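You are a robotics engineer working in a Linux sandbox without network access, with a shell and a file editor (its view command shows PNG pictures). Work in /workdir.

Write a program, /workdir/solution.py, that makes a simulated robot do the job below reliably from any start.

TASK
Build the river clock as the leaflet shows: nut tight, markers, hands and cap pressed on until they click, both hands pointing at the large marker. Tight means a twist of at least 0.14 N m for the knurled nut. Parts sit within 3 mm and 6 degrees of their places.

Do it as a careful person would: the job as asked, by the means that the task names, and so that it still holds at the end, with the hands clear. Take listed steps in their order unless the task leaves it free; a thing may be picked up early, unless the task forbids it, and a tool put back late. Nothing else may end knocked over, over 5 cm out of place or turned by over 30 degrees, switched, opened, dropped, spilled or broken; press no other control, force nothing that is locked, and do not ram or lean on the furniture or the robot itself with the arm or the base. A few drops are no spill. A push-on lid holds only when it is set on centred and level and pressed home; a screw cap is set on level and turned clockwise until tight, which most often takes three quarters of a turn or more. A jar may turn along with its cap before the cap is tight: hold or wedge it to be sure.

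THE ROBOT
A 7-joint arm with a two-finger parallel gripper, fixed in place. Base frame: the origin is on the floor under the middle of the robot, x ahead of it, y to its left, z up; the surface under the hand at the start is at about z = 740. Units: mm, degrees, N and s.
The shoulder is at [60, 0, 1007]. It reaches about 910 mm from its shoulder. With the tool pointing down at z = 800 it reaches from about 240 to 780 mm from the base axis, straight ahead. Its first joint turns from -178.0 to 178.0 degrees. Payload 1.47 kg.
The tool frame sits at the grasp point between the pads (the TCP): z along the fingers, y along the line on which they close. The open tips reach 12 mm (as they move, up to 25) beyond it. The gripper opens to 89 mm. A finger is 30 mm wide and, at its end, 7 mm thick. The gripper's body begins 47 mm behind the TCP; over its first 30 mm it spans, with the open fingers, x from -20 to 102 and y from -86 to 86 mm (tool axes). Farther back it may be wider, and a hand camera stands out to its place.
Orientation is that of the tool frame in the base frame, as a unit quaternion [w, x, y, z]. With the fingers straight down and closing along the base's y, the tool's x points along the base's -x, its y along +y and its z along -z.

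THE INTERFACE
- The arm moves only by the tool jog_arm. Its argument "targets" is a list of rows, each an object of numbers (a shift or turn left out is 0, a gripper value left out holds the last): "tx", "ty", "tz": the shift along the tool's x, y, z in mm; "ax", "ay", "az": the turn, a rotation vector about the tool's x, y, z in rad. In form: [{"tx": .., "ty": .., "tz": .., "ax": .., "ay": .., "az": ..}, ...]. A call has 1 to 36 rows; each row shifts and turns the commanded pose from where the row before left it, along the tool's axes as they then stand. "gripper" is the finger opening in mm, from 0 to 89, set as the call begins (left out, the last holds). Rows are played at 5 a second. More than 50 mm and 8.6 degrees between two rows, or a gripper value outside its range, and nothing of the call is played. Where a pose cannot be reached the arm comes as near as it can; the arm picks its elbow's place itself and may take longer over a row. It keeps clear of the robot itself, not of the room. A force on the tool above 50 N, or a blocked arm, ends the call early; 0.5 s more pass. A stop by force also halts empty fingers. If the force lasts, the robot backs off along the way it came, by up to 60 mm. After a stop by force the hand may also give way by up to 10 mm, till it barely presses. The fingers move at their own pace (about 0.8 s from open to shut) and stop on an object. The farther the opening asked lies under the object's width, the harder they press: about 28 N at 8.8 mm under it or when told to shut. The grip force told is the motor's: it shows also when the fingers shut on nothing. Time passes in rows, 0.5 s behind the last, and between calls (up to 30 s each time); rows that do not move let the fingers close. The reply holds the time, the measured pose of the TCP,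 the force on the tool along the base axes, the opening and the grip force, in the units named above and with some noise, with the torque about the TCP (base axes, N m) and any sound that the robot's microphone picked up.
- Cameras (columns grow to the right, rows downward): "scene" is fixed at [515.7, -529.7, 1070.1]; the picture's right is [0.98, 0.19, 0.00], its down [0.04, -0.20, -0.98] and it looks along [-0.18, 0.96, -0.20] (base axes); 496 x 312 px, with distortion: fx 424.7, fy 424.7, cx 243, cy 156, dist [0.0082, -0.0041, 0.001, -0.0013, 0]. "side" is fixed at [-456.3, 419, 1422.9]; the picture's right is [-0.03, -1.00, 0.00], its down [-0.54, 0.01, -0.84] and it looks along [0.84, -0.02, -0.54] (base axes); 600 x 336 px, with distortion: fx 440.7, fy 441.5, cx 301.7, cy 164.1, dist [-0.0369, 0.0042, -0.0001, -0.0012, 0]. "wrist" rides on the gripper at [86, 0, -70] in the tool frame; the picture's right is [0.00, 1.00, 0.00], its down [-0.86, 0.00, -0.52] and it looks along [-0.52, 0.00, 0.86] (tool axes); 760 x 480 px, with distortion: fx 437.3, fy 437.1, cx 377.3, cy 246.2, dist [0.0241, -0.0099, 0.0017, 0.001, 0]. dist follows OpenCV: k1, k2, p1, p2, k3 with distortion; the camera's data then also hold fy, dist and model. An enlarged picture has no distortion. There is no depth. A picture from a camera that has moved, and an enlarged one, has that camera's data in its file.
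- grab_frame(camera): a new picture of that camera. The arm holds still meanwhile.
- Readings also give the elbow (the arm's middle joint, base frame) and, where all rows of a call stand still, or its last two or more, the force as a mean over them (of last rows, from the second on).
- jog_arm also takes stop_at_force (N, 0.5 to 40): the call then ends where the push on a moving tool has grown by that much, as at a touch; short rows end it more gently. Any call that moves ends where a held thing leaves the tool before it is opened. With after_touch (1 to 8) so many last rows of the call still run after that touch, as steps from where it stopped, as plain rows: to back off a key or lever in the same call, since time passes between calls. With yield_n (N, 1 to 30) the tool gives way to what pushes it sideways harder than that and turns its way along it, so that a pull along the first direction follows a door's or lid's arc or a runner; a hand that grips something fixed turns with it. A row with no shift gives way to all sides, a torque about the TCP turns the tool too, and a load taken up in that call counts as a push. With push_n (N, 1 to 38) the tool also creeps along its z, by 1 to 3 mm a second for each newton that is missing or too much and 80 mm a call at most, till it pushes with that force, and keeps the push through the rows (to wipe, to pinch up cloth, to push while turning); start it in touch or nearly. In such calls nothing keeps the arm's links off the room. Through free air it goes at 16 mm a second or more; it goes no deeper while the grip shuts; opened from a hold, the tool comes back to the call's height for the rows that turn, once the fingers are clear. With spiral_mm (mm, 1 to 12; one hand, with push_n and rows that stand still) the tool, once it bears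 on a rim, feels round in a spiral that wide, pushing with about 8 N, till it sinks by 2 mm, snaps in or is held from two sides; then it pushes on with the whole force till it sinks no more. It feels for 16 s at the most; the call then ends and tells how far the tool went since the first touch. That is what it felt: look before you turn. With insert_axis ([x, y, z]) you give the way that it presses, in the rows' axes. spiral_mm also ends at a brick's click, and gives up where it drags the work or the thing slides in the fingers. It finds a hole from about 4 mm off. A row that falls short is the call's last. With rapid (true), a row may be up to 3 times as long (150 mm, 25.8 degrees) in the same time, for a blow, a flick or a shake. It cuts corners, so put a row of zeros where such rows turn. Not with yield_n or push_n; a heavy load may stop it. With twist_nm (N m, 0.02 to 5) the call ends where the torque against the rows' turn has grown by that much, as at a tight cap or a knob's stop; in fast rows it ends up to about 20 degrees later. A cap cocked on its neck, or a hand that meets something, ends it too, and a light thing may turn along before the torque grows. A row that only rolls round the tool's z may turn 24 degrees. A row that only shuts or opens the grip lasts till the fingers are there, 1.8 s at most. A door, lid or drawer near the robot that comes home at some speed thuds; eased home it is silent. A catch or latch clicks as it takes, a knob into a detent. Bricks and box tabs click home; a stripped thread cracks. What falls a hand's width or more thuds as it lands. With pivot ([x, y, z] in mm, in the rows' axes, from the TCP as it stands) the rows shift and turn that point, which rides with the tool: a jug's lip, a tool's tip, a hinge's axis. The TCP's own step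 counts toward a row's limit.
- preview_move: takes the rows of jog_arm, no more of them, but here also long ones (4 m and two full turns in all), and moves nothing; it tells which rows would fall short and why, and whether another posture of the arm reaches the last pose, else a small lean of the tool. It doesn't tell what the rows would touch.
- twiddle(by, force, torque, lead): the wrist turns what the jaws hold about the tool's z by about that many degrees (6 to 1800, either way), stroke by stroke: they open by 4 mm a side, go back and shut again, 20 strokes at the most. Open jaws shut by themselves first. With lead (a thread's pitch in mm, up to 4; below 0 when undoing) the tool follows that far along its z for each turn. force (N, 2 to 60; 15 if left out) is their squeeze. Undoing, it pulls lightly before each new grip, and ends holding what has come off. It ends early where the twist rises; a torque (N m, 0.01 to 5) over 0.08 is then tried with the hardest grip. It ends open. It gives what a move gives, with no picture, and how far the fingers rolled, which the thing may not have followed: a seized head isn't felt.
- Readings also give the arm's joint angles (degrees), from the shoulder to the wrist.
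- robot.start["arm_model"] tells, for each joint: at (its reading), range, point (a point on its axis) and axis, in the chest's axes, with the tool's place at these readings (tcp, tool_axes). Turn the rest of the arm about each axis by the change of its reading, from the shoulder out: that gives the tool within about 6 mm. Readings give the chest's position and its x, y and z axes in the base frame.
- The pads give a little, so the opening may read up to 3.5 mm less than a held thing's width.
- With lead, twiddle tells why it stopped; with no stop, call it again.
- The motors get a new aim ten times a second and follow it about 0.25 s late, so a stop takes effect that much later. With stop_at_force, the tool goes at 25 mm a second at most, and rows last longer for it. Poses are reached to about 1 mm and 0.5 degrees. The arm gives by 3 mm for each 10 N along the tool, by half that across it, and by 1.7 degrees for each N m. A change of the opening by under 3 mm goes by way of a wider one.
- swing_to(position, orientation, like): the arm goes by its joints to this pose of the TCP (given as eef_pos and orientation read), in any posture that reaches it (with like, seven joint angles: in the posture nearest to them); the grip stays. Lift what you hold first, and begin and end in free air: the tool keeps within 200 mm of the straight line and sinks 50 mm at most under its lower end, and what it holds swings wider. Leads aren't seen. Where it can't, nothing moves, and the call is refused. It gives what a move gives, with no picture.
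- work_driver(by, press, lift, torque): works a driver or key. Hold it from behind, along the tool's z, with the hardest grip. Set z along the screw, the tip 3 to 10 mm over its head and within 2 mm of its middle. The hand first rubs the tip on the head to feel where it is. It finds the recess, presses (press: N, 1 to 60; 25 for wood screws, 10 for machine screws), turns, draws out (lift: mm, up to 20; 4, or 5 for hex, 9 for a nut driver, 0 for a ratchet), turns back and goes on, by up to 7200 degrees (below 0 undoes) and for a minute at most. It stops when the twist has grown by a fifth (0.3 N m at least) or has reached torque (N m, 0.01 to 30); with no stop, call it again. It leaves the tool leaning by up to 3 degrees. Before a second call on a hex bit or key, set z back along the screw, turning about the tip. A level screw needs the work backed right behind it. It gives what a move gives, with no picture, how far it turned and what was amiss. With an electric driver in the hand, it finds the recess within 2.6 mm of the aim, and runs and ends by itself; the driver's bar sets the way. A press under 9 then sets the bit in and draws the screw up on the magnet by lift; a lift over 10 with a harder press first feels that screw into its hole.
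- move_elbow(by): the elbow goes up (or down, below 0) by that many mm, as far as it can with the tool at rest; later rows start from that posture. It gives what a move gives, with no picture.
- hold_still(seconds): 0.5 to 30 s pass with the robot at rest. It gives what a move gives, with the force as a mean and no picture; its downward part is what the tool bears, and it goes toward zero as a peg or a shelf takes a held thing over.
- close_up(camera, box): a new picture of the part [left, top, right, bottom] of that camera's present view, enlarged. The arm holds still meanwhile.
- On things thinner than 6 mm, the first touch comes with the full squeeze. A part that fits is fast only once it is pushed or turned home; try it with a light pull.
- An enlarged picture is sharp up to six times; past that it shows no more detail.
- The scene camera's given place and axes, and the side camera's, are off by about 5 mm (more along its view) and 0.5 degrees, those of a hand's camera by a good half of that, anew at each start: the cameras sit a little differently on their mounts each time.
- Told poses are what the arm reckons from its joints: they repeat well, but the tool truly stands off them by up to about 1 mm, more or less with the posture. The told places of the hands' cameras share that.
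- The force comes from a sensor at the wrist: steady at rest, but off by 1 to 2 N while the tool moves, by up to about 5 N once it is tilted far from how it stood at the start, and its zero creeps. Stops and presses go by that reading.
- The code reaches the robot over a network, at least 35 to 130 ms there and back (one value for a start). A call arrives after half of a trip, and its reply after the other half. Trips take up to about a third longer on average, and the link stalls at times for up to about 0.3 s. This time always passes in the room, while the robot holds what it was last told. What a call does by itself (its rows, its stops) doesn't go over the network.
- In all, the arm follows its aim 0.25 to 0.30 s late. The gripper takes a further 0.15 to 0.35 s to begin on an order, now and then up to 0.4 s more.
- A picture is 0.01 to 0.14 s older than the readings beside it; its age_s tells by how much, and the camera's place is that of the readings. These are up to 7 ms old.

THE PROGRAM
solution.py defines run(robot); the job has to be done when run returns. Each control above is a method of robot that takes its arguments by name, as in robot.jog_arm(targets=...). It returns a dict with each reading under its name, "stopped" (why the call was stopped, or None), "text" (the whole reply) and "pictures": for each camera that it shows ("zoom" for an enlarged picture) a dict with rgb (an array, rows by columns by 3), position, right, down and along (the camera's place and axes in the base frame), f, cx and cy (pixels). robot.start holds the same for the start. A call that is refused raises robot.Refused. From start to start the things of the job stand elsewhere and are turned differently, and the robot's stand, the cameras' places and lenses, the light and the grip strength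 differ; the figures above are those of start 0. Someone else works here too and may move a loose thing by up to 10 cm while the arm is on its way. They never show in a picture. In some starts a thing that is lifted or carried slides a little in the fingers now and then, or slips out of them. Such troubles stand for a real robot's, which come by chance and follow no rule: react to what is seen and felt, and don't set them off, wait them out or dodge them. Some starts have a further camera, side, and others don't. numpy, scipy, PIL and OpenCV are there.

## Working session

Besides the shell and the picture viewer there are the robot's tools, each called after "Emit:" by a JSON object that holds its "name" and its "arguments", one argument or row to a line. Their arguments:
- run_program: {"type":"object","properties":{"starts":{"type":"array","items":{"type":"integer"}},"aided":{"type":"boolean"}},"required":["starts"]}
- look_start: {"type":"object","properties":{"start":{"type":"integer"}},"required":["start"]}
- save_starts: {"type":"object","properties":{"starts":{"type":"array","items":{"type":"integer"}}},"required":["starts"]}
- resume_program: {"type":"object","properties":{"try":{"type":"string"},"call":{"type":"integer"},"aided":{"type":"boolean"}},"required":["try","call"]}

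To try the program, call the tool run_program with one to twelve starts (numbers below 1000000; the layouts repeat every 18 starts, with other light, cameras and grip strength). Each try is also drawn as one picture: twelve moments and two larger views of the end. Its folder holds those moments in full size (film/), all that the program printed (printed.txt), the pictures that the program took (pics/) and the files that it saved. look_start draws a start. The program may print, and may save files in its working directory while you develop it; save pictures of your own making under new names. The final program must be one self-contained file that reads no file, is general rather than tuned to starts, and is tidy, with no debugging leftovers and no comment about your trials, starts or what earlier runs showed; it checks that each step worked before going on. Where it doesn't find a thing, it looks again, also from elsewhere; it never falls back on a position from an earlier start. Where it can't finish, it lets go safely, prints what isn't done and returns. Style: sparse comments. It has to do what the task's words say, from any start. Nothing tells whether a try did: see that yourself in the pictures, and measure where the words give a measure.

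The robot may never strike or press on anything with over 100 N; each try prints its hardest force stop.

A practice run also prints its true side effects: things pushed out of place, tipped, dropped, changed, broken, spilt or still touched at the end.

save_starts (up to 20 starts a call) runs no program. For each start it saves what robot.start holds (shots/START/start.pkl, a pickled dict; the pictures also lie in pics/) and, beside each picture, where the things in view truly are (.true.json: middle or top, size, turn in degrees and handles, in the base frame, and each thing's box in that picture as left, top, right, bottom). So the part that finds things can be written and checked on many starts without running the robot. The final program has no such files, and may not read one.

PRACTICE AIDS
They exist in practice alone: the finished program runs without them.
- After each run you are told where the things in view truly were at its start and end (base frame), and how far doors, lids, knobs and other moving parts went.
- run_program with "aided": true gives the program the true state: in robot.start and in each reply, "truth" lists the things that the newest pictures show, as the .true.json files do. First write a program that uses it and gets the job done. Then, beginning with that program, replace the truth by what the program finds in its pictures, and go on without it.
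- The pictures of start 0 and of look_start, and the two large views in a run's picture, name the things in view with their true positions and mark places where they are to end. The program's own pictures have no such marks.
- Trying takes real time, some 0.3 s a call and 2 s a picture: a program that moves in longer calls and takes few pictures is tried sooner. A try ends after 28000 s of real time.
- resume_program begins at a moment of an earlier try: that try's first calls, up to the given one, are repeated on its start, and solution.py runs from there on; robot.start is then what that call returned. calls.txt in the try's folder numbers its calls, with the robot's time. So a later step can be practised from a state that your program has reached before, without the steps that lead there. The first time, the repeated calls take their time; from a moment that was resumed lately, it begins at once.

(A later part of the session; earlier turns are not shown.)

```bash
cd /workdir/src; cat h_job.py
```

```text
class Handler(Bench):
    """Takes parts, carries them and sets them down."""

    def __init__(self, robot):
        super().__init__(robot)
        self.keep_out = np.zeros((0, 3))

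    def choose_grasp(self, thing):
        """A grasp, and whether the part can be fitted from it or only be moved to a better place."""
        yaws = None
        if thing.kind == 'movement':
            yaws = thing.yaw + np.arange(0, 360, 90)
        elif thing.kind == 'washer' and thing.pos[2] > TABLE + 22 and self.floor(thing.pos) == TABLE + 17:
            return self.plan_grasp(thing, self.one('block').yaw + np.array([90, 270, 78, 102, 258, 282])), True
        elif thing.kind == 'washer':
            return self.plan_grasp(thing, tips=-.4), True
        offsets = (0,) if thing.kind in ('movement', 'nut') + HANDS else (0, -7, 7)
        grasp = self.plan_grasp(thing, [thing.yaw] if thing.kind in HANDS else yaws, leans=(0,), offsets=offsets)
        if grasp:
            return grasp, True
        return self.plan_grasp(thing, yaws, 3.5 if thing.kind in HANDS else None), False

    def locate(self, thing, views):
        """Refine the part's pose from close pictures; False if it isn't there."""
        if thing.kind in STUDS + ('stud', 'nut'):
            floor = float(self.floor(thing.middle))
            floors = [floor, floor - 7] if floor > TABLE + 14 and thing.kind != 'nut' else [floor]
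            found = identify(views, ['nut'] if thing.kind == 'nut' else STUDS, thing.middle, floors)
            if found:
                thing.kind, thing.pos, thing.axes = found.kind, found.pos, found.axes
            return found is not None
        height, least = {'movement': (18, .5), 'washer': (2, .8)}.get(thing.kind, (4, .5))
        yaws = [0] if thing.kind == 'washer' else thing.yaw + np.arange(-15, 16, 3)
        survey = Survey(views, None if thing.kind in HANDS else self.colour)
        score, pos, yaw = survey.near(PATTERNS[thing.kind], thing.pos + height * UP, 10, 1., yaws)
        fit = fit_edges(views, SHAPES[thing.kind].edges, pos - height * UP, rot_z(yaw), [3, 3, .7, 0, 0, 6 * (len(yaws) > 1)])
        if score < least or fit.share < .4:
            return False
        thing.pos, thing.axes = fit.pos, fit.axes
        return True

    def inspect(self, thing):
        """Look at a part from close by; one that isn't there is struck off, and the bench searched anew."""
        grasp, _ = self.choose_grasp(thing)
        ahead, height, distance, half = {'movement': (0, 25, 200, 55), 'hour hand': (12, 4, 170, 34),
                                         'minute hand': (18, 4, 170, 40)}.get(thing.kind, (0, 0, 165, 25))
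        target = thing.spot(ahead, 0, height) if height else thing.middle
        if grasp and self.locate(thing, self.close_ups(target, grasp.yaw, grasp.lean, distance, half, max(grasp.opening, 40))):
            return True
        self.things.remove(thing)
        self.blanks.append(thing.middle)
        if thing.kind != 'stud' or sum(t.kind in STUDS + ('stud',) for t in self.things) < 5:
            self.survey()
        return False

    def take(self, thing, grasp):
        arm, shape, axes = self.arm, SHAPES[thing.kind], upright(grasp.yaw, grasp.lean)
        self.go(grasp.pos + (shape.height - shape.tips + 5) * UP, axes, width=grasp.opening, skip=thing)
        arm.move(grasp.pos, axes, step=6, rest=1, stop_at_force=5.)
        if arm.pos[2] > grasp.pos[2] + 2.5:
            raise Trouble(f'the fingers met something beside the {thing.kind}')
        if not -3.5 < arm.grip(0) - shape.width < 2.5:
            arm.grip(grasp.opening)
            raise Trouble(f'the fingers missed the {thing.kind}')
        pos, turn = (thing.pos - arm.pos) @ arm.axes, arm.axes.T @ thing.axes
        if thing.kind == 'movement':
            turn = axes.T @ rot_z(grasp.yaw)
        self.things.remove(thing)
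        self.held = Thing(thing.kind, pos * [1, 0, 1], turn)
        arm.rise(22, step=12)
        self.check_hold()

    def check_hold(self):
        """See how the part sits in the fingers."""
        arm, held, shape = self.arm, self.held, SHAPES[self.held.kind]
        if arm.width < shape.width - 4:
            self.held = None
            raise Trouble(f'the {held.kind} slipped out of the fingers')
        pos, axes = arm.pos + arm.axes @ held.pos, arm.axes @ held.axes
        half = {'movement': 50, 'hour hand': 36, 'minute hand': 46}.get(held.kind, 20)
        view = arm.close_up(pos + axes @ [12 * (held.kind in HANDS), 0, shape.height / 2], half)
        fit = fit_edges([view], shape.edges, pos, axes, [2, .5, .5, 0, 3, 4 * (held.kind in HANDS)], (1.5, .8, .4), arm.axes)
        return view, fit

    def tool_for(self, foot, yaw):
        """Tool pose, its camera toward yaw, that has the held part upright with its foot there."""
        axis = self.held.axes[:, 2]
        axes = upright(yaw, math.degrees(math.atan2(axis[0], -axis[2])))
        return foot - axes @ self.held.pos, axes

    def twist(self):
        """The held part's yaw less the tool's."""
        return bearing(self.tool_for(UP, 0)[1] @ self.held.axes[:, 0])

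    def best_yaw(self, foot, yaws):
        azimuth, width = self.arm.kin.azimuth(foot), SHAPES[self.held.kind].width + 10
        fitted = [t for t in self.things if t.fitted]
        for yaw in yaws:
            pos, axes = self.tool_for(foot, yaw)
            if abs(wrap(yaw - azimuth)) < 140 and self.clearance(pos, axes, width, fitted) > 15 and self.arm.kin.reaches(pos, axes):
                return yaw
        raise Trouble(f'no way to bring the {self.held.kind} to its place')

    def lower(self, foot, yaw, above, slack=1.5):
        """Bring the held part down to its place from that height, feeling for the way in; gives how high it ends."""
        arm = self.arm
        pos, axes = self.tool_for(foot, yaw)
        self.go(pos + above * UP, axes)
        self.check_hold()
        pos, axes = self.tool_for(foot, yaw)
        arm.move(pos + (above - 1) * UP, axes, rest=1)
        arm.true_up()
        arm.zero()
        arm.move(pos - 3 * UP, step=4, stop_at_force=3.)
        for _ in range(3):
            if arm.pos[2] - pos[2] > slack and not arm.snapped():
                arm.jog([], rest=4, push_n=9., spiral_mm=3., insert_axis=[float(v) for v in -arm.axes[2]])
                arm.aim = arm.pos, arm.aim[1]
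        return arm.pos[2] - pos[2]

    def let_go(self, fitted=False):
        """Take the load off, open and rise; gives the part as it was left."""
        arm, held = self.arm, self.held
        if arm.push > 2:
            arm.move(at_height(arm.aim[0], arm.pos[2] + .3), rest=2)
        thing = Thing(held.kind, arm.pos + arm.axes @ held.pos, arm.axes @ held.axes)
        thing.fitted, self.held = fitted, None
        self.things.append(thing)
        arm.grip(SHAPES[held.kind].width + 10)
        arm.rise(25, step=12)
        return thing

    def free_spots(self):
        """Bare places on the bench within easy reach, nearest first."""
        spots, jig = self.free, self.one('jig')
        reach = apart(spots, self.arm.kin.shoulder)
        room = gaps(self.things, spots)[0].min(1) - 25 * (self.held.kind in HANDS + ('movement',))
        for point in self.keep_out:
            room = np.minimum(room, apart(spots, point))
        cost = apart(spots, self.arm.pos) / 4 + apart(spots, jig.spot(170, -40)) / 4 + np.maximum(np.abs(reach - 470), 110) - 9 * np.minimum(room, 50)
        return spots[np.argsort(cost)]

    def set_aside(self):
        arm, kind = self.arm, self.held.kind
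        for spot in self.free_spots()[:200:5]:
            yaw = arm.kin.azimuth(spot) - (wrap(self.twist()) / 2 if kind in HANDS else 0)
            pos, axes = self.tool_for(spot, yaw)
            if self.clearance(pos, axes, SHAPES[kind].width + 14) > 12 and arm.kin.reaches(pos, axes):
                self.lower(spot, yaw, 14, slack=20)
                thing = self.let_go()
                thing.pos[2], thing.axes = TABLE, rot_z(thing.yaw)
                return
        raise Trouble('no room on the bench')

    def fetch(self, kind):
        """Find such a part and take it, first moving it if it can't be taken well where it is."""
        for _ in range(12):
            known = [t for t in self.things if t.kind == kind and not t.fitted]
            unknown = [t for t in self.things if t.kind == 'stud' and kind in STUDS]
            if not known + unknown:
                self.survey()
                continue
            thing = min(known or unknown, key=lambda t: apart(t.pos, self.arm.pos))
            if not self.inspect(thing) or thing.kind != kind:
                continue
            if not thing.standing:
                self.stand_up(thing)
                continue
            grasp, direct = self.choose_grasp(thing)
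            if grasp:
                self.take(thing, grasp)
                if direct:
                    return
                self.set_aside()
        raise Trouble(f'no {kind} could be found and taken')

    def move_away(self, thing):
        if self.inspect(thing):
            grasp = self.choose_grasp(thing)[0]
            if grasp is None or not thing.standing:
                raise Trouble(f'the {thing.kind} is in the way')
            self.take(thing, grasp)
            self.set_aside()

    def stand_up(self, thing):
        raise Trouble('not upright')


class Job(Handler):
    """The steps of the leaflet."""

    def prepare(self):
        self.find_jig()
        self.survey()
        jig = self.one('jig')
        for turn in (0, -40, 40):
            views = self.close_ups(jig.spot(0, 0, 6), jig.yaw + 90 + turn, 0, 185, 62, 89)
            jig.pos, jig.axes, share = fit_edges(views, jig_edges, jig.pos, jig.axes, [3, 3, .5, 0, 0, 2], (3.5, 2, 1.2, .6, .4))
            if share > .4:
                jig.fitted = True
                return
        raise Trouble('the nest cannot be made out')

    def clear(self, in_the_way):
        for _ in range(8):
            things = [t for t in self.things if t.kind in SHAPES and not t.fitted and in_the_way(t)]
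            if not things:
                return
            self.move_away(things[0])
        raise Trouble('parts stay in the way')

    def clear_jig(self):
        self.clear(lambda t: t.kind != 'movement' and gaps([self.one('jig')], t.middle[None])[0].min() < 0)

    def seat_movement(self):
        jig = self.one('jig')
        self.clear_jig()
        self.fetch('movement')
        height = self.lower(jig.pos, self.best_yaw(jig.pos, jig.yaw + np.array([90, 0, 180])), 10, slack=3)
        if height > 3:
            raise Trouble('the movement does not go into the nest')
        movement = self.let_go()
        views = self.close_ups(jig.spot(0, 0, 30), jig.yaw + 90, 0, 190, 52, 66)
        movement.pos, movement.axes, share = fit_edges(views, movement_edges, jig.pos, jig.axes, [2, 2, .5, 0, 0, 2])
        if share < .4 or apart(movement.pos, jig.pos) > 2.5:
            raise Trouble('the movement does not sit in the nest')
        movement.pos[2], movement.fitted = jig.pos[2], True

    def look_at_face(self):
        face = self.one('face')
        for turn in (0, -60, 60):
            self.go(*self.viewpoint(face.spot(0, 0, 14), self.one('jig').yaw + 90 + turn, 0, 215), width=80)
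            if self.fit_dots(face, self.sight_dots(self.arm.look(), face)):
                return
        raise Trouble('the face is not where it was')

    def pinch_path(self, pinch):
        """Poses from over the rest to clear of the jig, each with the fingers' opening."""
        face, movement, axes = self.one('face'), self.one('movement'), self.one('jig').axes
        carry = [pinch.pose(at_height(face.pos + (movement.pos - face.pos) * s, 840), rot_z(face.yaw + wrap(bearing(axes[:, 0]) - face.yaw) * s))
                 for s in (.33, .66)]
        parts = [*pinch.picking(face), carry, *pinch.placing(movement.pos, axes)]
        return [(*pose, width) for part, width in zip(parts, (36, 36, 36, 22, 14, 14, 14, 14, 23)) for pose in part]

    def rank_pinches(self):
        """Ways to take the face that the arm reaches, with the low points that the gripper sweeps, best first."""
        face, kin, ranked = self.one('face'), self.arm.kin, []
        fixed = [t for t in self.things if t.kind in ('jig', 'block', 'leaflet')] + [rest_of(face)]
        loose = [t for t in self.things if t.kind in SHAPES and not t.fitted]
        for pinch in (Pinch(angle, side) for angle in range(165, 355, 5) for side in (1, -1)):
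            path = self.pinch_path(pinch)
            points = np.vstack([pos + tool_points(width) @ axes.T for pos, axes, width in path])
            points = points[points[:, 2] < TABLE + 42]
            distance, depth = gaps(fixed, points)
            room = np.where(depth > -1, distance, 99).min()
            margin = kin.margin([pose[:2] for pose in path]) if room > 1.5 else -1
            if margin > 5:
                ranked.append((min(margin, 25) + 2 * min(room, 5) - 4 * sum(touches(t, points) for t in loose), pinch, points))
        return [r[1:] for r in sorted(ranked, key=lambda r: -r[0])]

    def reach_for_face(self):
        """Bring the gripper, turned on its side, over the rim of the face."""
        arm, face = self.arm, self.one('face')
        for pinch, points in self.rank_pinches()[:6]:
            self.keep_out = points[::7]
            self.clear(lambda t: touches(t, points))
            path = [pose[:2] for pose in self.pinch_path(pinch)]
            if self.change_posture(*path[0], 36) and arm.can_follow(path):
                if self.fit_dots(face, self.sight_dots(arm.look(), face)):
                    return pinch
                break
        raise Trouble('the face cannot be reached')

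    def seat_face(self):
        arm, movement, jig = self.arm, self.one('movement'), self.one('jig')
        self.clear_jig()
        self.look_at_face()
        pinch = self.reach_for_face()
        face = self.one('face')
        face.pos[2] = TABLE + 24
        down, under, lift, close, up = pinch.picking(face)
        if not (arm.jog(down, rest=1) and arm.jog(under, step=8, rest=1, stop_at_force=6.)):
            raise Trouble('the finger does not get under the face')
        arm.jog(lift, turn=5, rest=1)
        arm.grip(22)
        arm.jog(close, turn=5, rest=1)
        if abs(arm.grip(0, rest=3) - 13) > 3:
            raise Trouble('the fingers missed the face')
        arm.jog(up, step=10, turn=3)
        self.things = [t for t in self.things if t.kind != 'rest'] + [rest_of(face)]
        over, thread, leave = pinch.placing(movement.pos, jig.axes)
        arm.jog([(over[0][0] + 8 * UP, over[0][1])] + over, step=20, turn=4, rest=2)
        arm.true_up()
        self.thread_face(pinch)
        face.pos, face.axes = movement.pos + 18 * UP, jig.axes
        self.change_posture(*self.viewpoint(face.spot(0, 0, 14), jig.yaw + 90, 0, 260), 80)
        self.look_at_face()
        if apart(face.pos, movement.pos) > 3 or abs(face.pos[2] - jig.pos[2] - 18) > 1.5 or abs(wrap(face.yaw - jig.yaw)) > 4:
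            raise Trouble('the face does not lie on the movement')
        face.fitted = True

    def sight_held_face(self, pinch):
        """The face's pose in the tool's frame and the shaft's foot, from one picture."""
        arm, view = self.arm, self.arm.look()
        pos, axes = pinch.pose(np.zeros(3), np.eye(3))
        pos, axes = arm.pos - arm.axes @ (pos @ axes), arm.axes @ axes.T

        def beyond_fingers(eye):
            edges = rim_edges(eye)
            return edges[((placed(edges, pos, axes)[:, :3] - arm.pos) @ arm.axes)[:, 2] > 28]

        face = fit_edges([view], beyond_fingers, pos, axes, [3, .7, 3, 1, 1.5, 1], (5, 3, 1.5, .8, .4), arm.axes)
        movement = self.one('movement')
        shaft = fit_edges([view], movement_edges, movement.pos, movement.axes, [.7, .7, .7, 0, 0, 0], (1.5, .8, .4))
        return face, shaft, view

    def thread_face(self, pinch):
        arm, jig = self.arm, self.one('jig')
        face, shaft, _ = self.sight_held_face(pinch)
        over, thread, leave = pinch.placing(self.one('movement').pos, jig.axes)
        shift = at_height(shaft.pos - face.pos + arm.pos - over[0][0], 0)
        arm.jog([(p + shift, r) for p, r in over], rest=1)
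        arm.true_up()
        arm.jog([(p + shift, r) for p, r in thread], step=3, turn=2, stop_at_force=2.5)
        if arm.pos[2] > thread[-1][0][2] + 2.5:
            raise Trouble('the face does not go on the shaft')
        arm.grip(23)
        arm.jog([(p + shift, r) for p, r in leave[:3]], step=5, turn=3, stop_at_force=8.)
        arm.jog([(p + shift, r) for p, r in leave[3:]])

    def look_at_shaft(self, stack=()):
        """Measure the shaft, with the parts that are on it as (radius, bottom, top); gives how well the picture agrees."""
        movement, top = self.one('movement'), max([33] + [s[2] for s in stack])
        sections = list(stack) + [(radius, max(low, top), high) for radius, low, high in SHAFT if high > top + 2]
        views = self.close_ups(movement.spot(0, 0, 50), self.one('jig').yaw + 90, 0, 165, 26, 50)
        fit = fit_edges(views, turned(sections, spacing=.5), movement.pos, movement.axes, [1.5, 1.5, .4, 0, 0, 0], (1.6, 1, .6, .4))
        movement.pos = at_height(fit.pos, movement.pos[2])
        return fit.share

    def check_seated(self, thing, foot, yaw=None):
        """Look at a part that was let go; it counts as fitted if it is in its place."""
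        shape, azimuth = SHAPES[thing.kind], self.one('jig').yaw + 90
        look = next(y for y in azimuth + np.array([0, -60, 60, -100, 100]) if self.clearance(*self.viewpoint(foot, y, 0, 175), 50) > 12)
        views = self.close_ups(foot + shape.height / 2 * UP, look, 0, 175, 25 if yaw is None else 55, 50)
        fit = fit_edges(views, shape.edges, foot, rot_z(yaw or 0), [2, 2, 2, 0, 0, 0 if yaw is None else 4])
        return fit

    def seat_washer(self):
        movement = self.one('movement')
        self.look_at_shaft()
        self.fetch('washer')
        foot = movement.spot(0, 0, 32)
        if self.lower(foot, self.best_yaw(foot, self.one('jig').yaw + np.array([90, 60, 120, 30])), 39, slack=7) > 7:
            raise Trouble('the washer does not go on the shaft')
        washer = self.let_go(fitted=True)
        washer.pos, washer.axes = foot, np.eye(3)
        self.look_at_shaft([(12.5, 32, 34)])

    def seat_nut(self):
        arm, movement = self.arm, self.one('movement')
        self.fetch('nut')
        foot, yaw = movement.spot(0, 0, 39.5), arm.kin.azimuth(movement.pos) + 115
        if self.lower(foot, yaw, 32, slack=3) > 3:
            raise Trouble('the nut does not reach the thread')
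        nut, self.held = Thing('nut', movement.spot(0, 0, 34)), None
        nut.fitted = True
        self.things.append(nut)
        arm.rise(-1.5)
        for stroke in range(13):
            if not arm.roll(-230, lead=1., twist_nm=.08) and self.tighten(yaw - 250):
                break
            pos = movement.spot(0, 0, 36.6 + tip_reach(22))
            arm.grip(32)
            arm.roll(wrap(yaw - yaw_and_lean(arm.aim[1])[0] - 120) + 120)
            arm.move(pos, upright(yaw), rest=1)
            arm.true_up()
            arm.move(pos, upright(yaw))
            arm.zero()
            arm.grip(0)
        else:
            raise Trouble('the nut does not get tight')
        arm.grip(32)
        arm.rise(45, step=15)
        self.look_at_shaft([(11, 34, 43)])
        self.look_at_face()

    def tighten(self, last_yaw):
        """Turn on in small steps until the twist is there; the fingers ride over the knurl before they could strip it."""
        arm, twists = self.arm, []
        while wrap(yaw_and_lean(arm.aim[1])[0] - last_yaw - 150) + 150 > 0 and len(twists) < 30:
            arm.roll(-3, rest=2)
            twists.append(arm.twist)
            if twists[-1] > .175:
                return True
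        return len(twists) == 30 and sorted(twists)[-2] > .15

    def press_home(self, foot, yaw, above):
        """Press the held part on until it clicks, giving way to what pushes it sideways."""
        arm, kind = self.arm, self.held.kind
        for _ in range(3):
            self.lower(foot, yaw, above, slack=2.5)
            for _ in range(12):
                if arm.snapped() or arm.push > 20:
                    break
                arm.move(arm.aim[0] + .12 * at_height(arm.force - arm.unloaded[0], 0) - 1.6 * UP, rest=1)
            if arm.snapped():
                thing = self.let_go(fitted=True)
                thing.pos, thing.axes = foot, rot_z(thing.yaw)
                return thing
            arm.move(at_height(arm.aim[0], arm.pos[2] + above), step=4, stop_at_force=6.)
        raise Trouble(f'the {kind} does not click')

    def seat_marker(self, kind, angle):
        self.fetch(kind)
        face = self.one('face')
        foot = face.pos + 62 * heading(face.yaw + angle) + 7 * UP
        yaws = self.one('jig').yaw + 90 + np.array([0, -30, 30, -60, 60, -90, 90])
        self.check_seated(self.press_home(foot, self.best_yaw(foot, yaws), 11), foot)
        self.look_at_face()

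    def seat_hand(self, kind, height, stack):
        self.look_at_shaft(stack)
        self.fetch(kind)
        foot, twelve = self.one('movement').spot(0, 0, height), self.one('face').yaw + 90
        self.check_seated(self.press_home(foot, self.best_yaw(foot, [twelve - self.twist()]), 71 - height), foot, twelve)

    def seat_cap(self):
        self.look_at_shaft([(8, 45.5, 53.5), (7, 54.5, 62.5)])
        self.fetch('cap')
        foot = self.one('movement').spot(0, 0, 63.5)
        self.check_seated(self.press_home(foot, self.best_yaw(foot, self.one('jig').yaw + np.array([90, 60, 120])), 8), foot)

    def recover(self):
        """Get free, put down what is held and look over the bench again."""
        arm = self.arm
        arm.aim = arm.pos, arm.axes
        if abs(arm.axes[2, 1]) > .5:
            raise Trouble('stuck on its side')
        arm.rise(40, step=10)
        if self.held and arm.width > SHAPES[self.held.kind].width - 4:
            self.set_aside()
        self.held = None
        self.survey()

    def steps(self):
        return ([('movement', self.seat_movement), ('face', self.seat_face), ('washer', self.seat_washer), ('nut', self.seat_nut)]
                + [(f'marker at {hour}', partial(self.seat_marker, 'large marker' if hour == 12 else 'small marker', 90 - 30 * hour))
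                   for hour in (3, 6, 9, 12)]
                + [('hour hand', partial(self.seat_hand, 'hour hand', 45.5, [(11, 34, 43)])),
                   ('minute hand', partial(self.seat_hand, 'minute hand', 54.5, [(11, 34, 43), (8, 45.5, 53.5)])), ('cap', self.seat_cap)])


def run(robot):
    job = Job(robot)
    left = job.steps()
    try:
        job.prepare()
        failures = 0
        while left:
            try:
                left[0][1]()
                left, failures = left[1:], 0
            except Trouble as trouble:
                failures += 1
                print(f'{left[0][0]}: {trouble}')
                if failures > 2:
                    raise
                job.recover()
        print('The clock is built.')
    except Trouble as trouble:
        print(f'Stopped: {trouble}. Not done: {", ".join(name for name, _ in left)}.')
```

```bash
cd /workdir/src; cat z_dbg.py lab.py show.py ed.py b.sh l.sh
```

```text
import builtins, pickle, sys, time as _time
_log = open('log.txt', 'w')
_STD = ('time','eef_pos','orientation','wrist_force','torque','grip_width','grip_force','joint angles','elbow','chest position','chest axes','mean force',"joints allow a turn about the tool's z of")
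np.set_printoptions(precision=2, suppress=True, linewidth=200)
JOINTS = False
def log(*a):
    builtins.print(*a, file=_log); _log.flush()
def _f(v, n=1): return ','.join('%.*f' % (n, x) for x in v)
def short(l):
    return l.replace('the force on the tool changed by as much as was asked', 'TOUCH').replace("; the commanded pose now lies on the row's line, as far along as the tool got", '')
_read = Arm.read; CALLS = [-1]
def _traced(a, r):
    _read(a, r); CALLS[0] += 1
    fr = sys._getframe(1); names = []
    while fr and len(names) < 3 and fr.f_code.co_name not in ('run', '<module>'):
        if fr.f_code.co_name not in ('jog', 'move', 'rise', 'wrapped'): names.append(fr.f_code.co_name)
        fr = fr.f_back
    d = (a.pos - a.aim[0]).round(1) if hasattr(a, 'aim') else ''
    log(' #%d %.0f' % (CALLS[0], r['time']), '<'.join(names[:2]), _f(a.pos), 'y%.1f,%.1f' % tuple(wrap(np.array(yaw_and_lean(a.axes)))), 'd', _f(d), 'F', _f(a.force), 'T', _f(a.torque, 2), 'w', r['grip_width'], round(r['grip_force']),
        *(['j', _f(r['joint angles'], 0)] if JOINTS else []), *[short(l) for l in r['text'].split('\n') if l.split(':')[0] not in _STD])
Arm.read = _traced
TRUTH = {}
class _Spy:
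    def __init__(self, robot): self.r = robot; self.start = robot.start; self.Refused = robot.Refused
    def __getattr__(self, name):
        def call(**k):
            r = getattr(self.r, name)(**k)
            if name == 'preview_move': CALLS[0] += 1; log('preview', r['text'][:600].replace('\n', ' | '), list(r))
            if name in ('grab_frame', 'close_up'): CALLS[0] += 1; TRUTH['last'] = r.get('truth', [])
            return r
        return call
_init = Arm.__init__
Arm.__init__ = lambda self, robot: _init(self, _Spy(robot))
def pack(v):
    return dict(pic=dict(rgb=v.rgb.astype(np.uint8), position=v.told[0], right=v.told[1][:, 0], down=v.told[1][:, 1], along=v.told[1][:, 2], f=v.f[0], fy=v.f[1], cx=v.c[0], cy=v.c[1], dist=v.dist), tool=v.tool)
_kept = open('keep.pkl', 'wb')
def keep(name, bench, views, **more):
    pickle.dump(dict(name=name, views=[pack(v) for v in views], mount=bench.arm.mount, colour=bench.colour, truth=TRUTH.get('last'),
                     things=[(t.kind, t.pos, t.axes, t.fitted) for t in bench.things], **more), _kept); _kept.flush()
def spy(bench, P, half, cam='scene'):
    robot = bench.arm.robot
    v = View(robot.start['pictures'][cam] if cam in robot.start['pictures'] else robot.grab_frame(camera=cam)['pictures'][cam], None, np.zeros(6))
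    u = v.project(np.array(P, float)); h = half * v.scale(np.array(P, float)); w = h * v.size[0] / v.size[1]
    return View(robot.close_up(camera=cam, box=[int(max(0, u[0] - w)), int(max(0, u[1] - h)), int(min(v.size[0], u[0] + w)), int(min(v.size[1], u[1] + h))])['pictures']['zoom'], None, np.zeros(6))
def show_things(b):
    for t in b.things: log('   ', t.kind, _f(t.pos), 'yaw %.1f' % t.yaw, '' if t.standing else 'AXIS ' + _f(t.axes[:, 2], 2), 'fitted' * t.fitted)
def after(cls, name, then):
    f = getattr(cls, name)
    def wrapped(self, *a, **k):
        t = _time.process_time(); r = f(self, *a, **k); then(self, r, _time.process_time() - t, *a, **k); return r
    setattr(cls, name, wrapped)
NAMES = {'face': 'clock face', 'movement': 'clock movement', 'nut': 'knurled nut', 'cap': 'center cap', 'small marker': 'small hour marker', 'large marker': 'large hour marker'}
def true_near(kind, pos):
    T = [t for t in TRUTH.get('last') or [] if t['name'] == NAMES.get(kind, kind)]
    if not T: return ''
    t = min(T, key=lambda t: np.linalg.norm(np.array(t['centre']) - pos))
    p = np.array(t['centre'], float) - {'hour hand': 15, 'minute hand': 22, 'face': 5.5}.get(kind, 0) * heading(t['yaw'] + 90); p[2] = t['foot_top_z'][0]
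    return 'TRUE-est %s yaw %s tilt %s' % (_f(p - pos), t['yaw'], t['tilt'])
def _tilt(axes): return math.degrees(math.acos(min(1, abs(axes[2, 2]))))
after(Bench, 'map_parts', lambda b, r, t, s: (log('parts %.1fs' % t), show_things(b), keep('survey', b, s.views)))
after(Bench, 'fit_dots', lambda b, r, t, f, s, **a: (log('* face', r, _f(f.pos, 2), '%.2f' % f.yaw, [len(x[1]) for x in s], true_near('face', f.pos), *(['mount', _f(b.arm.mount, 3)] if a else []))))
after(Handler, 'locate', lambda b, r, t, th, v: (log('* locate', r, th.kind, _f(th.pos), '%.1f' % th.yaw, 'axis', _f(th.axes[:, 2]), true_near(th.kind, th.pos)), keep('locate ' + th.kind, b, v, guess=(th.pos, th.axes))))
def _hold(b, r, t):
    a, h = b.arm, b.held; view, fit = r; pos = a.pos + a.axes @ h.pos
    log('* hold', h.kind, _f(h.pos), 'fit', _f((fit.pos - pos) @ a.axes), 'turn', _f(np.degrees(Rotation.from_matrix(a.axes.T @ fit.axes @ h.axes.T).as_rotvec())), '%.2f' % fit.share, true_near(h.kind, pos))
    keep('hold ' + h.kind, b, [view], held=(h.pos, h.axes))
after(Handler, 'check_hold', _hold)
def _face(b, r, t, pinch):
    face, shaft, view = r; a = b.arm; pos, axes = pinch.pose(np.zeros(3), np.eye(3)); p0 = a.pos - a.axes @ (pos @ axes)
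    log('* held face', pinch.angle, pinch.side, 'fit', _f((face.pos - p0) @ a.axes), 'yaw %.1f tilt %.1f' % (bearing(face.axes[:, 0]), _tilt(face.axes)), '%.2f' % face.share, true_near('face', face.pos), '| shaft', _f(shaft.pos - b.one('movement').pos), '%.2f' % shaft.share)
    keep('heldface', b, [view], pinch=(pinch.angle, pinch.side))
after(Job, 'sight_held_face', _face)
after(Job, 'look_at_shaft', lambda b, r, t, *a: log('* shaft', _f(b.one('movement').pos, 2), '%.2f' % r, true_near('movement', b.one('movement').pos)))
after(Job, 'check_seated', lambda b, r, t, th, foot, yaw=None: log('* seated', th.kind, _f(r.pos - foot), '%.1f' % wrap(bearing(r.axes[:, 0]) - (yaw or 0)), '%.2f' % r.share, true_near(th.kind, foot)))
after(Job, 'rank_pinches', lambda b, r, t: log('* pinches %.1fs' % t, [(p.angle, p.side) for p, _ in r[:8]]))
after(Handler, 'lower', lambda b, r, t, *a, **k: log('* lowered %.1f' % r, b.arm.sounds))
after(Job, 'prepare', lambda b, r, t: log('* jig', _f(b.one('jig').pos, 2), '%.2f' % b.one('jig').yaw))
def print(*a): log('!!', *a); builtins.print(*a)
_close_ups = Bench.close_ups
def _cu(b, *a):
    v = _close_ups(b, *a); name = sys._getframe(1).f_code.co_name
    if name != 'inspect': keep(name, b, v)
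    return v
Bench.close_ups = _cu
import time, pickle, glob, sys
for f in ('a_core','b_edge','c_map','d_parts','e_arm','f_bench','g_face','h_job'):
    if glob.glob('/workdir/src/%s.py'%f): exec(compile(open('/workdir/src/%s.py'%f).read(),f,'exec'))
sys.path.append('/workdir/dev')
from data import survey as old_survey, truth as old_truth
from viz import tile
np.set_printoptions(precision=1,suppress=True,linewidth=200)
def sviews(s,keys=('s0','s1','s2')):
    S=old_survey(s)
    return [View(S[k],(np.array(S[k]['tcp']),np.array(S[k]['R']),88.7),np.zeros(6)) for k in keys]
def start(s): return pickle.load(open(f'/workdir/shots/{s}/start.pkl','rb'))
def foot(t):
    p=np.array(t['centre'],float); p[2]=t['foot_top_z'][0]
    return p-{'hour hand':15,'minute hand':22,'clock face':5.5}.get(t['name'],0)*heading(t['yaw']+90)
def rundir(r):
    g=sorted(glob.glob('/workdir/runs/*' if r is None else '/workdir/runs/%s'%r)); return g[-1]
def kept(r=None):
    f=open(rundir(r)+'/keep.pkl','rb'); out=[]
    while True:
        try: k=pickle.load(f)
        except Exception: return out
        out.append(k)
def views_of(k): return [View(v['pic'],v['tool'],k['mount'] if v['tool'] is not None else np.zeros(6)) for v in k['views']]
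def small(rgb,w,text='',gamma=.7):
    im=(255*(np.asarray(rgb)[...,::-1]/255.)**gamma).astype(np.uint8)
    im=cv2.resize(im,(w,int(w*im.shape[0]/im.shape[1])),interpolation=cv2.INTER_AREA); cv2.putText(im,text,(4,14),0,.5,(0,255,255),1); return im
def drawn(v,edges,colour=(0,255,0)):
    im=v.rgb.astype(np.uint8).copy()
    for u in v.project(edges[:,:3]): cv2.circle(im,(int(u[0]*8),int(u[1]*8)),12,colour,-1,cv2.LINE_AA,3)
    return im
def bench_of(k,s=0):
    b=(Job if 'Job' in globals() else Bench).__new__(Job if 'Job' in globals() else Bench); b.things=[]; b.colour=k['colour']; b.held=None; b.surveys=1
    for kind,p,a,f in k['things']: t=Thing(kind,p,a); t.fitted=f; b.things.append(t)
    return b
import json
def pic_view(run,n,width=6,mount=np.zeros(6)):
    f=sorted(glob.glob(rundir(run)+'/pics/%s*.png'%n))[-1]; p=json.load(open(f[:-4]+'.json')); p['rgb']=cv2.imread(f)[...,::-1]
    v=View(p,None,mount); axes=v.told[1]@np.array([[0,1,0],[-.856,0,-.517],[-.517,0,.856]])
    v.tool=(v.told[0]-axes@[86,0,-70],axes,width); return v
from lab import *
a=sys.argv[1:]; o=dict(cols=3,w=520,run=None,gamma=.7)
while a and '=' in a[0]:
    k,v=a.pop(0).split('='); o[k]=v if k=='run' else eval(v)
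K=kept(o['run']); ims=[]
for n in a:
    if n[0].isdigit(): ims.append(small(cv2.imread(sorted(glob.glob(rundir(o['run'])+'/pics/%s*.png'%n))[-1])[...,::-1],o['w'],n,o['gamma']))
    else:
        name,_,idx=n.partition(':'); ks=[k for k in K if k['name'].startswith(name)]
        for k in (ks if not idx else [ks[int(idx)]]): ims+=[small(v['pic']['rgb'],o['w'],k['name'],o['gamma']) for v in k['views']]
cv2.imwrite('/workdir/m1.png',tile(ims,o['cols']))
def sub(f,a,b):
    s=open(f).read(); assert s.count(a)==1,(f,a,s.count(a)); open(f,'w').write(s.replace(a,b))
def method(f,name,text,indent='    '):
    """replace a def (method or function) by text"""
    import re
    s=open(f).read(); m=re.search(r'^%sdef %s\(.*?(?=^\n*%s\S|^\n*\S|\Z)'%(indent,name,'' if False else indent+'(?=def |@)' if indent else ''),s[0:],re.S|re.M) if False else None
    lines=s.split('\n'); i=[k for k,l in enumerate(lines) if l.startswith(indent+'def '+name+'(')]; assert len(i)==1,(name,i); i=i[0]; j=i+1
    while j<len(lines) and (not lines[j].strip() or lines[j].startswith(indent+' ')): j+=1
    while not lines[j-1].strip(): j-=1
    open(f,'w').write('\n'.join(lines[:i]+(text.strip('\n').split('\n') if text else [])+lines[j+(0 if text else 1):]))
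#!/bin/bash
cd /workdir/src; cat a_core.py b_edge.py c_map.py d_parts.py e_arm.py f_bench.py g_face.py $(ls h_job.py 2>/dev/null) "$@" > ../solution.py; python3 -m py_compile ../solution.py
#!/bin/bash
cd /workdir; d=$(ls -d runs/* | tail -1); echo $d; cut -c1-${1:-200} $d/log.txt
```

```bash
cd /workdir; cat runs/024_start21/log.txt | cut -c1-200; ls runs/024_start21 runs/024_start21/pics; echo; cut -c1-220 runs/024_start23/log.txt | tail -42
```

```text
 #0 0 __init__<<lambda> 457.3,-76.1,1036.9 y-180.0,-0.1 d  F 0.0,0.0,0.0 T 0.00,0.00,0.00 w 88.8 0
 #2 1 find_jig<prepare 456.6,-75.9,1130.6 y179.9,-0.1 d -0.7,0.2,0.6 F 0.0,0.0,0.3 T 0.00,0.00,0.00 w 88.8 0
 #3 5 swing<find_jig 521.3,33.0,1135.8 y4.3,31.2 d 64.0,109.1,5.8 F -0.8,1.0,0.6 T -0.12,-0.08,-0.06 w 88.8 0
 #5 7 swing<find_jig 443.4,259.5,1135.5 y34.0,30.8 d -77.9,226.5,-0.3 F 0.2,0.8,0.4 T -0.11,0.02,-0.02 w 88.8 0
 #7 10 swing<find_jig 261.5,416.2,1136.0 y64.2,30.7 d -181.9,156.7,0.5 F 0.9,0.7,0.0 T -0.08,0.13,0.05 w 88.8 0
 #9 13 swing<find_jig 475.7,-203.1,1135.9 y-26.0,31.0 d 214.2,-619.3,-0.1 F -1.5,1.0,1.0 T -0.09,-0.16,-0.01 w 88.8 0
 #11 15 swing<find_jig 318.2,-384.2,1136.1 y-56.0,30.9 d -157.5,-181.1,0.2 F -1.6,0.6,0.7 T -0.03,-0.21,0.08 w 88.8 0
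 #13 20 swing<find_jig 26.3,462.0,1135.9 y94.0,30.9 d -291.9,846.2,-0.2 F 1.4,0.0,-0.6 T 0.04,0.21,0.12 w 88.8 0
 #15 26 swing<find_jig 92.8,-460.9,1135.6 y-85.8,30.8 d 66.5,-922.9,-0.3 F -1.6,0.3,1.0 T 0.02,-0.24,0.12 w 88.8 0
 #17 28 swing<find_jig -142.5,-416.1,1136.2 y-115.9,31.2 d -235.3,44.8,0.6 F -0.4,-0.5,0.5 T 0.08,-0.08,0.00 w 88.8 0
!! Stopped: the jig is not in sight. Not done: movement, face, washer, nut, marker at 3, marker at 6, marker at 9, marker at 12, hour hand, minute hand, cap.
runs/024_start21:
calls.txt
film
film.png
keep.pkl
log.txt
pics
printed.txt
solution.py

runs/024_start21/pics:
000_scene.json
000_scene.png
000_side.json
000_side.png
000_wrist.json
000_wrist.png
001_wrist.json
001_wrist.png
004_wrist.json
004_wrist.png
007_wrist.json
007_wrist.png
009_wrist.json
009_wrist.png
012_wrist.json
012_wrist.png
014_wrist.json
014_wrist.png
017_wrist.json
017_wrist.png
020_wrist.json
020_wrist.png
023_wrist.json
023_wrist.png

    stud 937.1,129.2,740.0 yaw 0.0  
 #19 42 go<close_ups 383.6,415.5,847.2 y-25.4,0.0 d -0.3,0.5,0.1 F 0.2,-0.2,0.3 T 0.01,-0.04,0.00 w 88.8 0
 #21 45 go<close_ups 382.0,425.6,847.1 y44.4,0.2 d -0.5,0.5,0.0 F -0.3,0.0,0.7 T -0.03,-0.04,0.00 w 88.8 0
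* jig 378.27,421.37,751.46 -44.86
 #23 48 go<close_ups 548.0,337.6,867.1 y-17.9,-0.2 d 0.3,0.4,0.2 F 0.2,-0.3,0.7 T 0.00,0.02,0.00 w 68.8 0
 #25 51 go<close_ups 532.2,325.9,867.2 y-88.1,-0.1 d 0.0,-0.2,0.3 F -0.0,-0.3,0.4 T 0.01,0.00,0.00 w 68.8 0
* locate True movement 532.3,342.4,739.0 3.3 axis 0.0,0.0,1.0 TRUE-est 0.7,-0.4,1.0 yaw -87.0 tilt 0
 #27 53 go<take 532.4,342.5,784.3 y-86.8,0.1 d 0.1,0.1,-0.0 F -0.6,-0.4,0.5 T 0.05,-0.08,0.00 w 68.8 0
 #28 54 take<fetch 532.0,342.6,769.4 y-86.8,0.1 d -0.3,0.2,0.1 F 0.0,-0.3,0.4 T 0.04,0.00,-0.01 w 68.8 0
 #29 56 grip<take 532.1,342.5,769.5 y-86.8,0.1 d -0.2,0.1,0.2 F 0.0,-0.2,0.5 T 0.03,0.01,0.00 w 56.0 28
 #30 57 take<fetch 532.3,341.9,791.5 y-86.8,0.1 d -0.0,-0.5,0.2 F 0.0,-0.3,-0.1 T 0.03,0.01,0.00 w 56.0 28
* hold movement 0.1,-0.0,30.5 fit -1.1,0.3,0.7 turn 0.0,-1.0,0.0 0.54 TRUE-est -0.4,0.2,1.0 yaw -87.0 tilt 0
 #32 62 go<lower 377.7,422.2,791.2 y45.2,0.0 d -0.5,0.9,-0.7 F 0.3,0.0,-0.1 T -0.01,0.05,-0.01 w 56.0 27
* hold movement 0.1,-0.0,30.5 fit -1.2,-0.3,0.4 turn 0.0,0.6,0.0 0.56 TRUE-est 0.1,-0.2,0.3 yaw 45.0 tilt 0
 #34 63 lower<seat_movement 377.7,420.8,791.1 y45.2,0.0 d -0.5,-0.5,0.2 F 0.0,-0.4,0.0 T 0.05,0.00,0.00 w 56.0 27
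 #35 65 lower<seat_movement 378.2,421.2,781.7 y45.2,0.2 d -0.0,-0.1,2.8 F -0.5,-0.1,0.9 T 0.03,-0.02,-0.01 w 56.0 28 stopped in row 4: TOUCH
* lowered -0.2 
 #36 66 grip<let_go 378.2,421.2,781.7 y45.2,0.2 d 0.0,0.0,0.0 F -0.3,-0.1,0.6 T 0.01,0.00,0.00 w 65.9 0
 #37 67 let_go<seat_movement 378.5,420.9,807.0 y45.2,0.2 d 0.3,-0.3,0.3 F -0.2,-0.2,0.3 T 0.01,-0.04,-0.01 w 65.9 0
 #38 70 go<close_ups 374.1,432.3,874.9 y114.9,0.3 d 0.4,0.4,0.1 F 0.0,-0.1,0.7 T 0.00,0.00,-0.01 w 65.9 0
 #40 73 go<close_ups 386.9,428.9,875.2 y44.9,-0.2 d 0.3,-0.4,0.4 F -0.2,-0.3,0.5 T 0.04,-0.06,0.00 w 65.9 0
 #42 76 go<look_at_face 180.7,571.1,892.8 y44.9,-0.3 d -0.1,0.2,0.1 F -0.5,0.3,0.5 T 0.01,0.01,-0.01 w 80.0 0
* face True 163.42,553.57,764.18 -70.50 [8] TRUE-est 0.4,-0.4,-0.2 yaw -71.0 tilt 0
* pinches 1.7s [(240, -1), (350, 1), (245, -1), (345, -1), (345, 1), (235, -1), (250, -1), (340, -1)]
 #44 79 change_posture<reach_for_face 180.9,571.3,930.3 y44.9,0.2 d 0.2,0.3,0.3 F 0.0,0.1,0.3 T -0.03,0.01,0.00 w 35.5 0
 #45 83 swing<change_posture 49.8,562.2,929.7 y-100.5,-0.3 d -130.9,-8.8,-0.3 F 1.2,-1.5,2.8 T 0.17,0.46,0.17 w 35.5 0
 #46 84 change_posture<reach_for_face 51.0,561.7,910.5 y-100.5,-0.3 d 0.7,-0.6,0.0 F 1.3,-1.9,3.0 T 0.21,0.49,0.22 w 35.5 0
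preview every row is in reach ['stopped', 'text', 'every row is in reach', 'truth', 'pictures']
* face True 162.92,553.47,763.72 -70.51 [8] TRUE-est 0.9,-0.3,0.3 yaw -71.0 tilt 0
 #49 86 seat_face 49.7,562.3,805.6 y-100.8,0.3 d -0.1,0.1,0.3 F 1.4,-2.3,3.1 T 0.25,0.50,0.27 w 35.5 0
 #50 90 seat_face 88.8,554.8,780.5 y-100.5,0.9 d -0.3,-0.1,0.2 F 0.6,-1.6,2.0 T 0.17,0.47,0.20 w 36.0 0
 #51 92 seat_face 93.9,555.0,801.6 y-90.9,33.5 d -0.6,-0.2,0.2 F 1.2,-2.3,2.8 T 0.17,0.55,0.31 w 36.0 0
 #52 93 grip<seat_face 93.8,555.0,801.4 y-90.9,33.0 d -0.7,-0.2,0.0 F 1.2,-2.2,2.8 T 0.16,0.55,0.30 w 22.1 0
 #53 94 seat_face 96.8,555.7,803.2 y-85.6,47.8 d -0.2,0.6,0.2 F 1.4,-2.0,2.9 T 0.16,0.58,0.25 w 22.1 0
 #54 96 grip<seat_face 96.9,555.6,802.7 y-85.2,47.8 d -0.1,0.5,-0.3 F 1.2,-1.9,3.5 T 0.11,0.61,0.24 w 14.1 28
 #55 98 seat_face 90.9,554.8,852.6 y21.2,90.2 d -0.5,0.3,0.6 F 1.4,-1.6,1.7 T 0.12,0.80,0.21 w 14.1 28
 #56 102 seat_face 301.4,388.1,834.5 y-19.2,89.8 d -0.4,-0.4,0.0 F 1.5,-1.9,1.0 T -0.21,0.67,0.35 w 14.1 28
* held face 240 -1 fit -2.0,-0.3,13.5 yaw -45.2 tilt 0.7 0.89 TRUE-est -6.4,-2.1,-0.5 yaw -44.0 tilt 0 | shaft 1.9,1.5,-1.1 0.59
 #58 103 thread_face<seat_face 290.1,384.7,834.8 y-19.2,89.8 d -0.9,-0.4,0.3 F 1.6,-1.5,1.3 T -0.21,0.70,0.28 w 14.1 28
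 #59 105 thread_face<seat_face 293.0,385.2,823.5 y-75.0,-0.8 d -0.0,-0.4,9.7 F 1.8,-1.9,0.9 T -0.16,0.64,0.32 w 14.1 28 stopped in row 6: TOUCH
!! face: the face does not go on the shaft
!! Stopped: stuck on its side. Not done: face, washer, nut, marker at 3, marker at 6, marker at 9, marker at 12, hour hand, minute hand, cap.
```

```bash
cd /workdir; grep -v '^ #' runs/024_start30/log.txt | cut -c1-220
```

```text
* face True 231.53,383.63,764.02 -23.33 [8, 8, 8, 8] TRUE-est 0.3,0.3,-0.0 yaw -23.0 tilt 0 mount 2.944,0.903,1.928,0.157,0.120,0.097
parts 5.6s
    face 231.5,383.6,764.0 yaw -23.3  
    jig 447.3,348.7,752.0 yaw -44.6  
    leaflet 562.2,436.6,740.0 yaw -38.2  
    block 558.2,90.6,740.0 yaw 134.5  
    movement 625.7,208.1,740.0 yaw 55.4  
    washer 616.2,34.6,766.0 yaw 0.0  
    nut 445.2,181.6,740.0 yaw 0.0  
    hour hand 671.5,159.9,740.0 yaw 37.2  
    minute hand 726.8,208.6,740.0 yaw 92.6  
    stud 693.2,-8.4,740.0 yaw 0.0  
    stud 419.2,135.6,740.0 yaw 0.0  
    stud 523.2,1.6,740.0 yaw 0.0  
    stud 619.2,121.6,740.0 yaw 0.0  
    stud 577.2,153.6,740.0 yaw 0.0  
* jig 448.79,349.64,751.24 -45.09
* locate True movement 626.8,207.3,738.7 54.7 axis 0.0,0.0,1.0 TRUE-est 0.2,0.7,1.3 yaw -35.0 tilt 0
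* hold movement 0.2,-0.0,30.7 fit -2.1,0.1,0.6 turn 0.0,-0.9,-0.0 0.47 TRUE-est -0.2,0.8,1.0 yaw -35.0 tilt 0
* hold movement 0.2,-0.0,30.7 fit -2.2,0.2,1.0 turn -0.0,-0.3,0.0 0.41 TRUE-est -0.0,0.1,1.6 yaw -45.0 tilt 0
* lowered -0.7 
* face True 231.47,383.71,764.10 -23.33 [8] TRUE-est 0.4,0.2,-0.1 yaw -23.0 tilt 0
* pinches 1.5s [(170, -1), (175, -1), (180, 1), (180, -1), (185, 1), (190, 1), (340, 1), (345, 1)]
preview every row is in reach ['stopped', 'text', 'every row is in reach', 'truth', 'pictures']
* face True 230.77,384.16,763.84 -23.27 [8] TRUE-est 1.1,-0.2,0.2 yaw -23.0 tilt 0
* held face 170 -1 fit 0.1,1.5,-0.9 yaw -45.0 tilt 0.3 0.78 TRUE-est 1.8,-1.6,0.1 yaw -45.0 tilt 0 | shaft -1.9,1.0,0.4 0.46
* face True 448.97,351.26,769.98 -42.65 [8] TRUE-est 0.3,0.7,0.0 yaw -43.0 tilt 0
* shaft 449.37,350.92,751.24 0.85 TRUE-est -0.4,0.1,0.8 yaw -45.0 tilt 0
* locate True washer 615.9,34.4,765.4 0.0 axis 0.0,0.0,1.0 TRUE-est 0.1,0.6,0.6 yaw -135.0 tilt 0
* hold washer 0.5,-0.0,23.7 fit -1.6,0.4,1.1 turn 0.0,0.1,-0.0 0.91 TRUE-est -0.3,-0.4,0.5 yaw -134.0 tilt 0
* hold washer 0.5,-0.0,23.7 fit -1.4,0.4,1.0 turn 0.0,0.1,-0.0 0.92 TRUE-est -0.2,0.1,0.1 yaw -122.0 tilt 1
* lowered 2.3 
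* shaft 449.30,350.68,751.24 0.71 TRUE-est -0.3,0.3,0.8 yaw -45.0 tilt 0
* locate True nut 445.8,181.6,739.2 0.0 axis 0.0,0.0,1.0 TRUE-est 0.2,0.4,0.8 yaw 53.0 tilt 0
* hold nut -0.5,-0.0,28.2 fit -2.8,0.5,2.1 turn 0.0,1.5,-0.0 0.81 TRUE-est -0.1,-0.4,0.8 yaw 54.0 tilt 0
* hold nut -0.5,-0.0,28.2 fit -3.1,0.2,2.6 turn -0.0,-1.8,0.0 0.84 TRUE-est -0.2,0.5,0.6 yaw 170.0 tilt 0
* lowered -0.0 
* shaft 449.22,349.97,751.24 0.69 TRUE-est -0.2,0.0,0.8 yaw -46.0 tilt 0
* face True 449.02,350.25,769.90 -44.95 [8] TRUE-est 0.1,-0.1,0.1 yaw -45.0 tilt 0
* locate True large marker 420.9,138.8,740.3 0.0 axis 0.0,0.0,1.0 TRUE-est 0.1,0.2,-0.3 yaw 139.0 tilt 0
* locate True small marker 578.0,152.9,740.5 0.0 axis 0.0,0.0,1.0 TRUE-est -0.0,0.1,-0.5 yaw -155.0 tilt 0
* hold small marker -0.6,0.0,34.5 fit -0.7,0.4,-0.1 turn -0.0,-2.3,0.0 0.76 TRUE-est 0.2,0.4,-0.2 yaw -155.0 tilt 1
* hold small marker -0.6,0.0,34.5 fit -0.3,0.6,-0.3 turn 0.0,-2.0,0.0 0.71 TRUE-est -0.3,-0.3,-0.2 yaw -127.0 tilt 1
* lowered -0.3 snap
* seated small marker -0.0,-0.1,-1.0 0.0 0.71 TRUE-est 0.1,0.6,-0.9 yaw -127.0 tilt 0
* face True 448.86,350.05,770.03 -44.73 [8] TRUE-est 0.3,0.1,-0.0 yaw -45.0 tilt 0
* locate True cap 619.9,120.7,740.2 0.0 axis 0.0,0.0,1.0 TRUE-est 0.1,0.3,-0.2 yaw 10.0 tilt 0
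* locate True small marker 692.8,-8.3,740.4 0.0 axis 0.0,0.0,1.0 TRUE-est 0.2,0.3,-0.4 yaw -109.0 tilt 0
* hold small marker 0.3,0.0,34.3 fit -0.5,0.8,-0.0 turn -0.0,-2.3,-0.0 0.84 TRUE-est -0.1,0.0,-0.9 yaw -108.0 tilt 0
* hold small marker 0.3,0.0,34.3 fit -0.7,0.6,-0.0 turn -0.0,-2.2,0.0 0.76 TRUE-est 0.0,0.4,-0.4 yaw -63.0 tilt 1
* lowered -0.7 snap
* seated small marker 0.6,0.0,-0.5 0.0 0.71 TRUE-est -0.2,-0.0,-1.0 yaw -63.0 tilt 0
* face True 449.04,350.06,769.95 -44.61 [8] TRUE-est 0.1,0.0,0.0 yaw -45.0 tilt 0
* locate True small marker 528.3,3.3,740.2 0.0 axis 0.0,0.0,1.0 TRUE-est -0.3,0.7,-0.2 yaw 161.0 tilt 0
* hold small marker -0.5,-0.0,34.8 fit 0.5,0.7,-1.1 turn -0.0,-2.1,-0.0 0.82 TRUE-est 1.2,-0.5,0.5 yaw 161.0 tilt 1
* hold small marker -0.5,-0.0,34.8 fit -1.1,0.5,0.1 turn -0.0,-3.0,-0.0 0.70 TRUE-est 0.3,-0.2,-0.3 yaw -154.0 tilt 1
* lowered -0.6 snap
* seated small marker -0.2,-0.1,-1.1 0.0 0.68 TRUE-est 0.1,0.4,-1.0 yaw -154.0 tilt 0
* face True 449.33,350.52,770.39 -44.85 [8] TRUE-est -0.2,-0.4,-0.4 yaw -45.0 tilt 0
* locate True large marker 420.8,138.7,740.4 0.0 axis 0.0,0.0,1.0 TRUE-est 0.2,0.3,-0.4 yaw 139.0 tilt 0
* hold large marker -0.1,-0.0,34.5 fit -0.3,0.5,0.1 turn -0.0,-2.1,-0.0 0.80 TRUE-est 0.6,-0.1,-0.7 yaw 139.0 tilt 0
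* hold large marker -0.1,-0.0,34.5 fit -0.5,0.4,0.3 turn 0.0,-1.7,-0.0 0.73 TRUE-est -0.4,-0.1,-0.1 yaw 103.0 tilt 0
* lowered -0.8 snap
* seated large marker -0.4,-0.4,-1.0 0.0 0.70 TRUE-est -0.1,0.5,-1.4 yaw 103.0 tilt 0
* face True 449.23,350.00,770.12 -44.82 [8] TRUE-est -0.1,0.1,-0.1 yaw -45.0 tilt 0
* shaft 449.27,349.71,751.24 0.70 TRUE-est -0.3,0.3,0.8 yaw -46.0 tilt 0
* locate True hour hand 671.6,160.4,739.6 34.3 axis 0.0,0.0,1.0 TRUE-est 0.0,0.2,0.4 yaw -56.0 tilt 0
* hold hour hand -0.2,0.0,26.9 fit -1.1,0.4,0.3 turn -0.0,-1.9,-0.1 0.89 TRUE-est 0.2,0.2,0.3 yaw -56.0 tilt 0
* hold hour hand -0.2,0.0,26.9 fit -1.2,0.4,0.4 turn -0.0,-1.5,0.1 0.90 TRUE-est 0.2,0.3,0.9 yaw -45.0 tilt 0
* lowered -0.2 snap
* seated hour hand 0.6,0.2,1.0 0.2 0.78 TRUE-est 0.1,0.7,0.3 yaw -45.0 tilt 0
* shaft 449.95,350.03,751.24 0.76 TRUE-est 0.0,-0.0,0.8 yaw -45.0 tilt 0
* locate True minute hand 727.1,208.5,740.7 91.2 axis 0.0,0.0,1.0 TRUE-est 0.3,0.5,-0.7 yaw 1.0 tilt 0
* hold minute hand -0.5,-0.0,27.3 fit -1.1,0.3,1.1 turn 0.0,-1.6,-0.3 0.82 TRUE-est 0.1,0.5,-0.4 yaw 1.0 tilt 1
* hold minute hand -0.5,-0.0,27.3 fit -0.9,0.6,1.0 turn -0.0,-2.5,-0.1 0.73 TRUE-est 0.6,0.9,-0.3 yaw -45.0 tilt 1
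* lowered 0.9 snap
* seated minute hand 0.2,-0.3,0.3 0.2 0.75 TRUE-est -0.2,0.1,0.3 yaw -44.0 tilt 0
* shaft 450.08,349.68,751.24 0.74 TRUE-est -0.1,0.3,0.8 yaw -45.0 tilt 0
* locate True cap 619.9,120.8,740.8 0.0 axis 0.0,0.0,1.0 TRUE-est 0.1,0.2,-0.8 yaw 10.0 tilt 0
* hold cap 0.2,0.0,27.2 fit 0.1,0.5,-0.1 turn -0.0,-0.0,0.0 0.89 TRUE-est -0.2,0.2,-0.5 yaw 10.0 tilt 0
* hold cap 0.2,0.0,27.2 fit -0.3,0.5,-0.1 turn 0.0,-0.1,-0.0 0.87 TRUE-est 0.2,-0.4,-0.8 yaw 42.0 tilt 0
* lowered 1.3 snap
* seated cap 0.2,0.3,1.2 0.0 0.81 TRUE-est -0.1,0.3,0.3 yaw 42.0 tilt 0
!! The clock is built.
```

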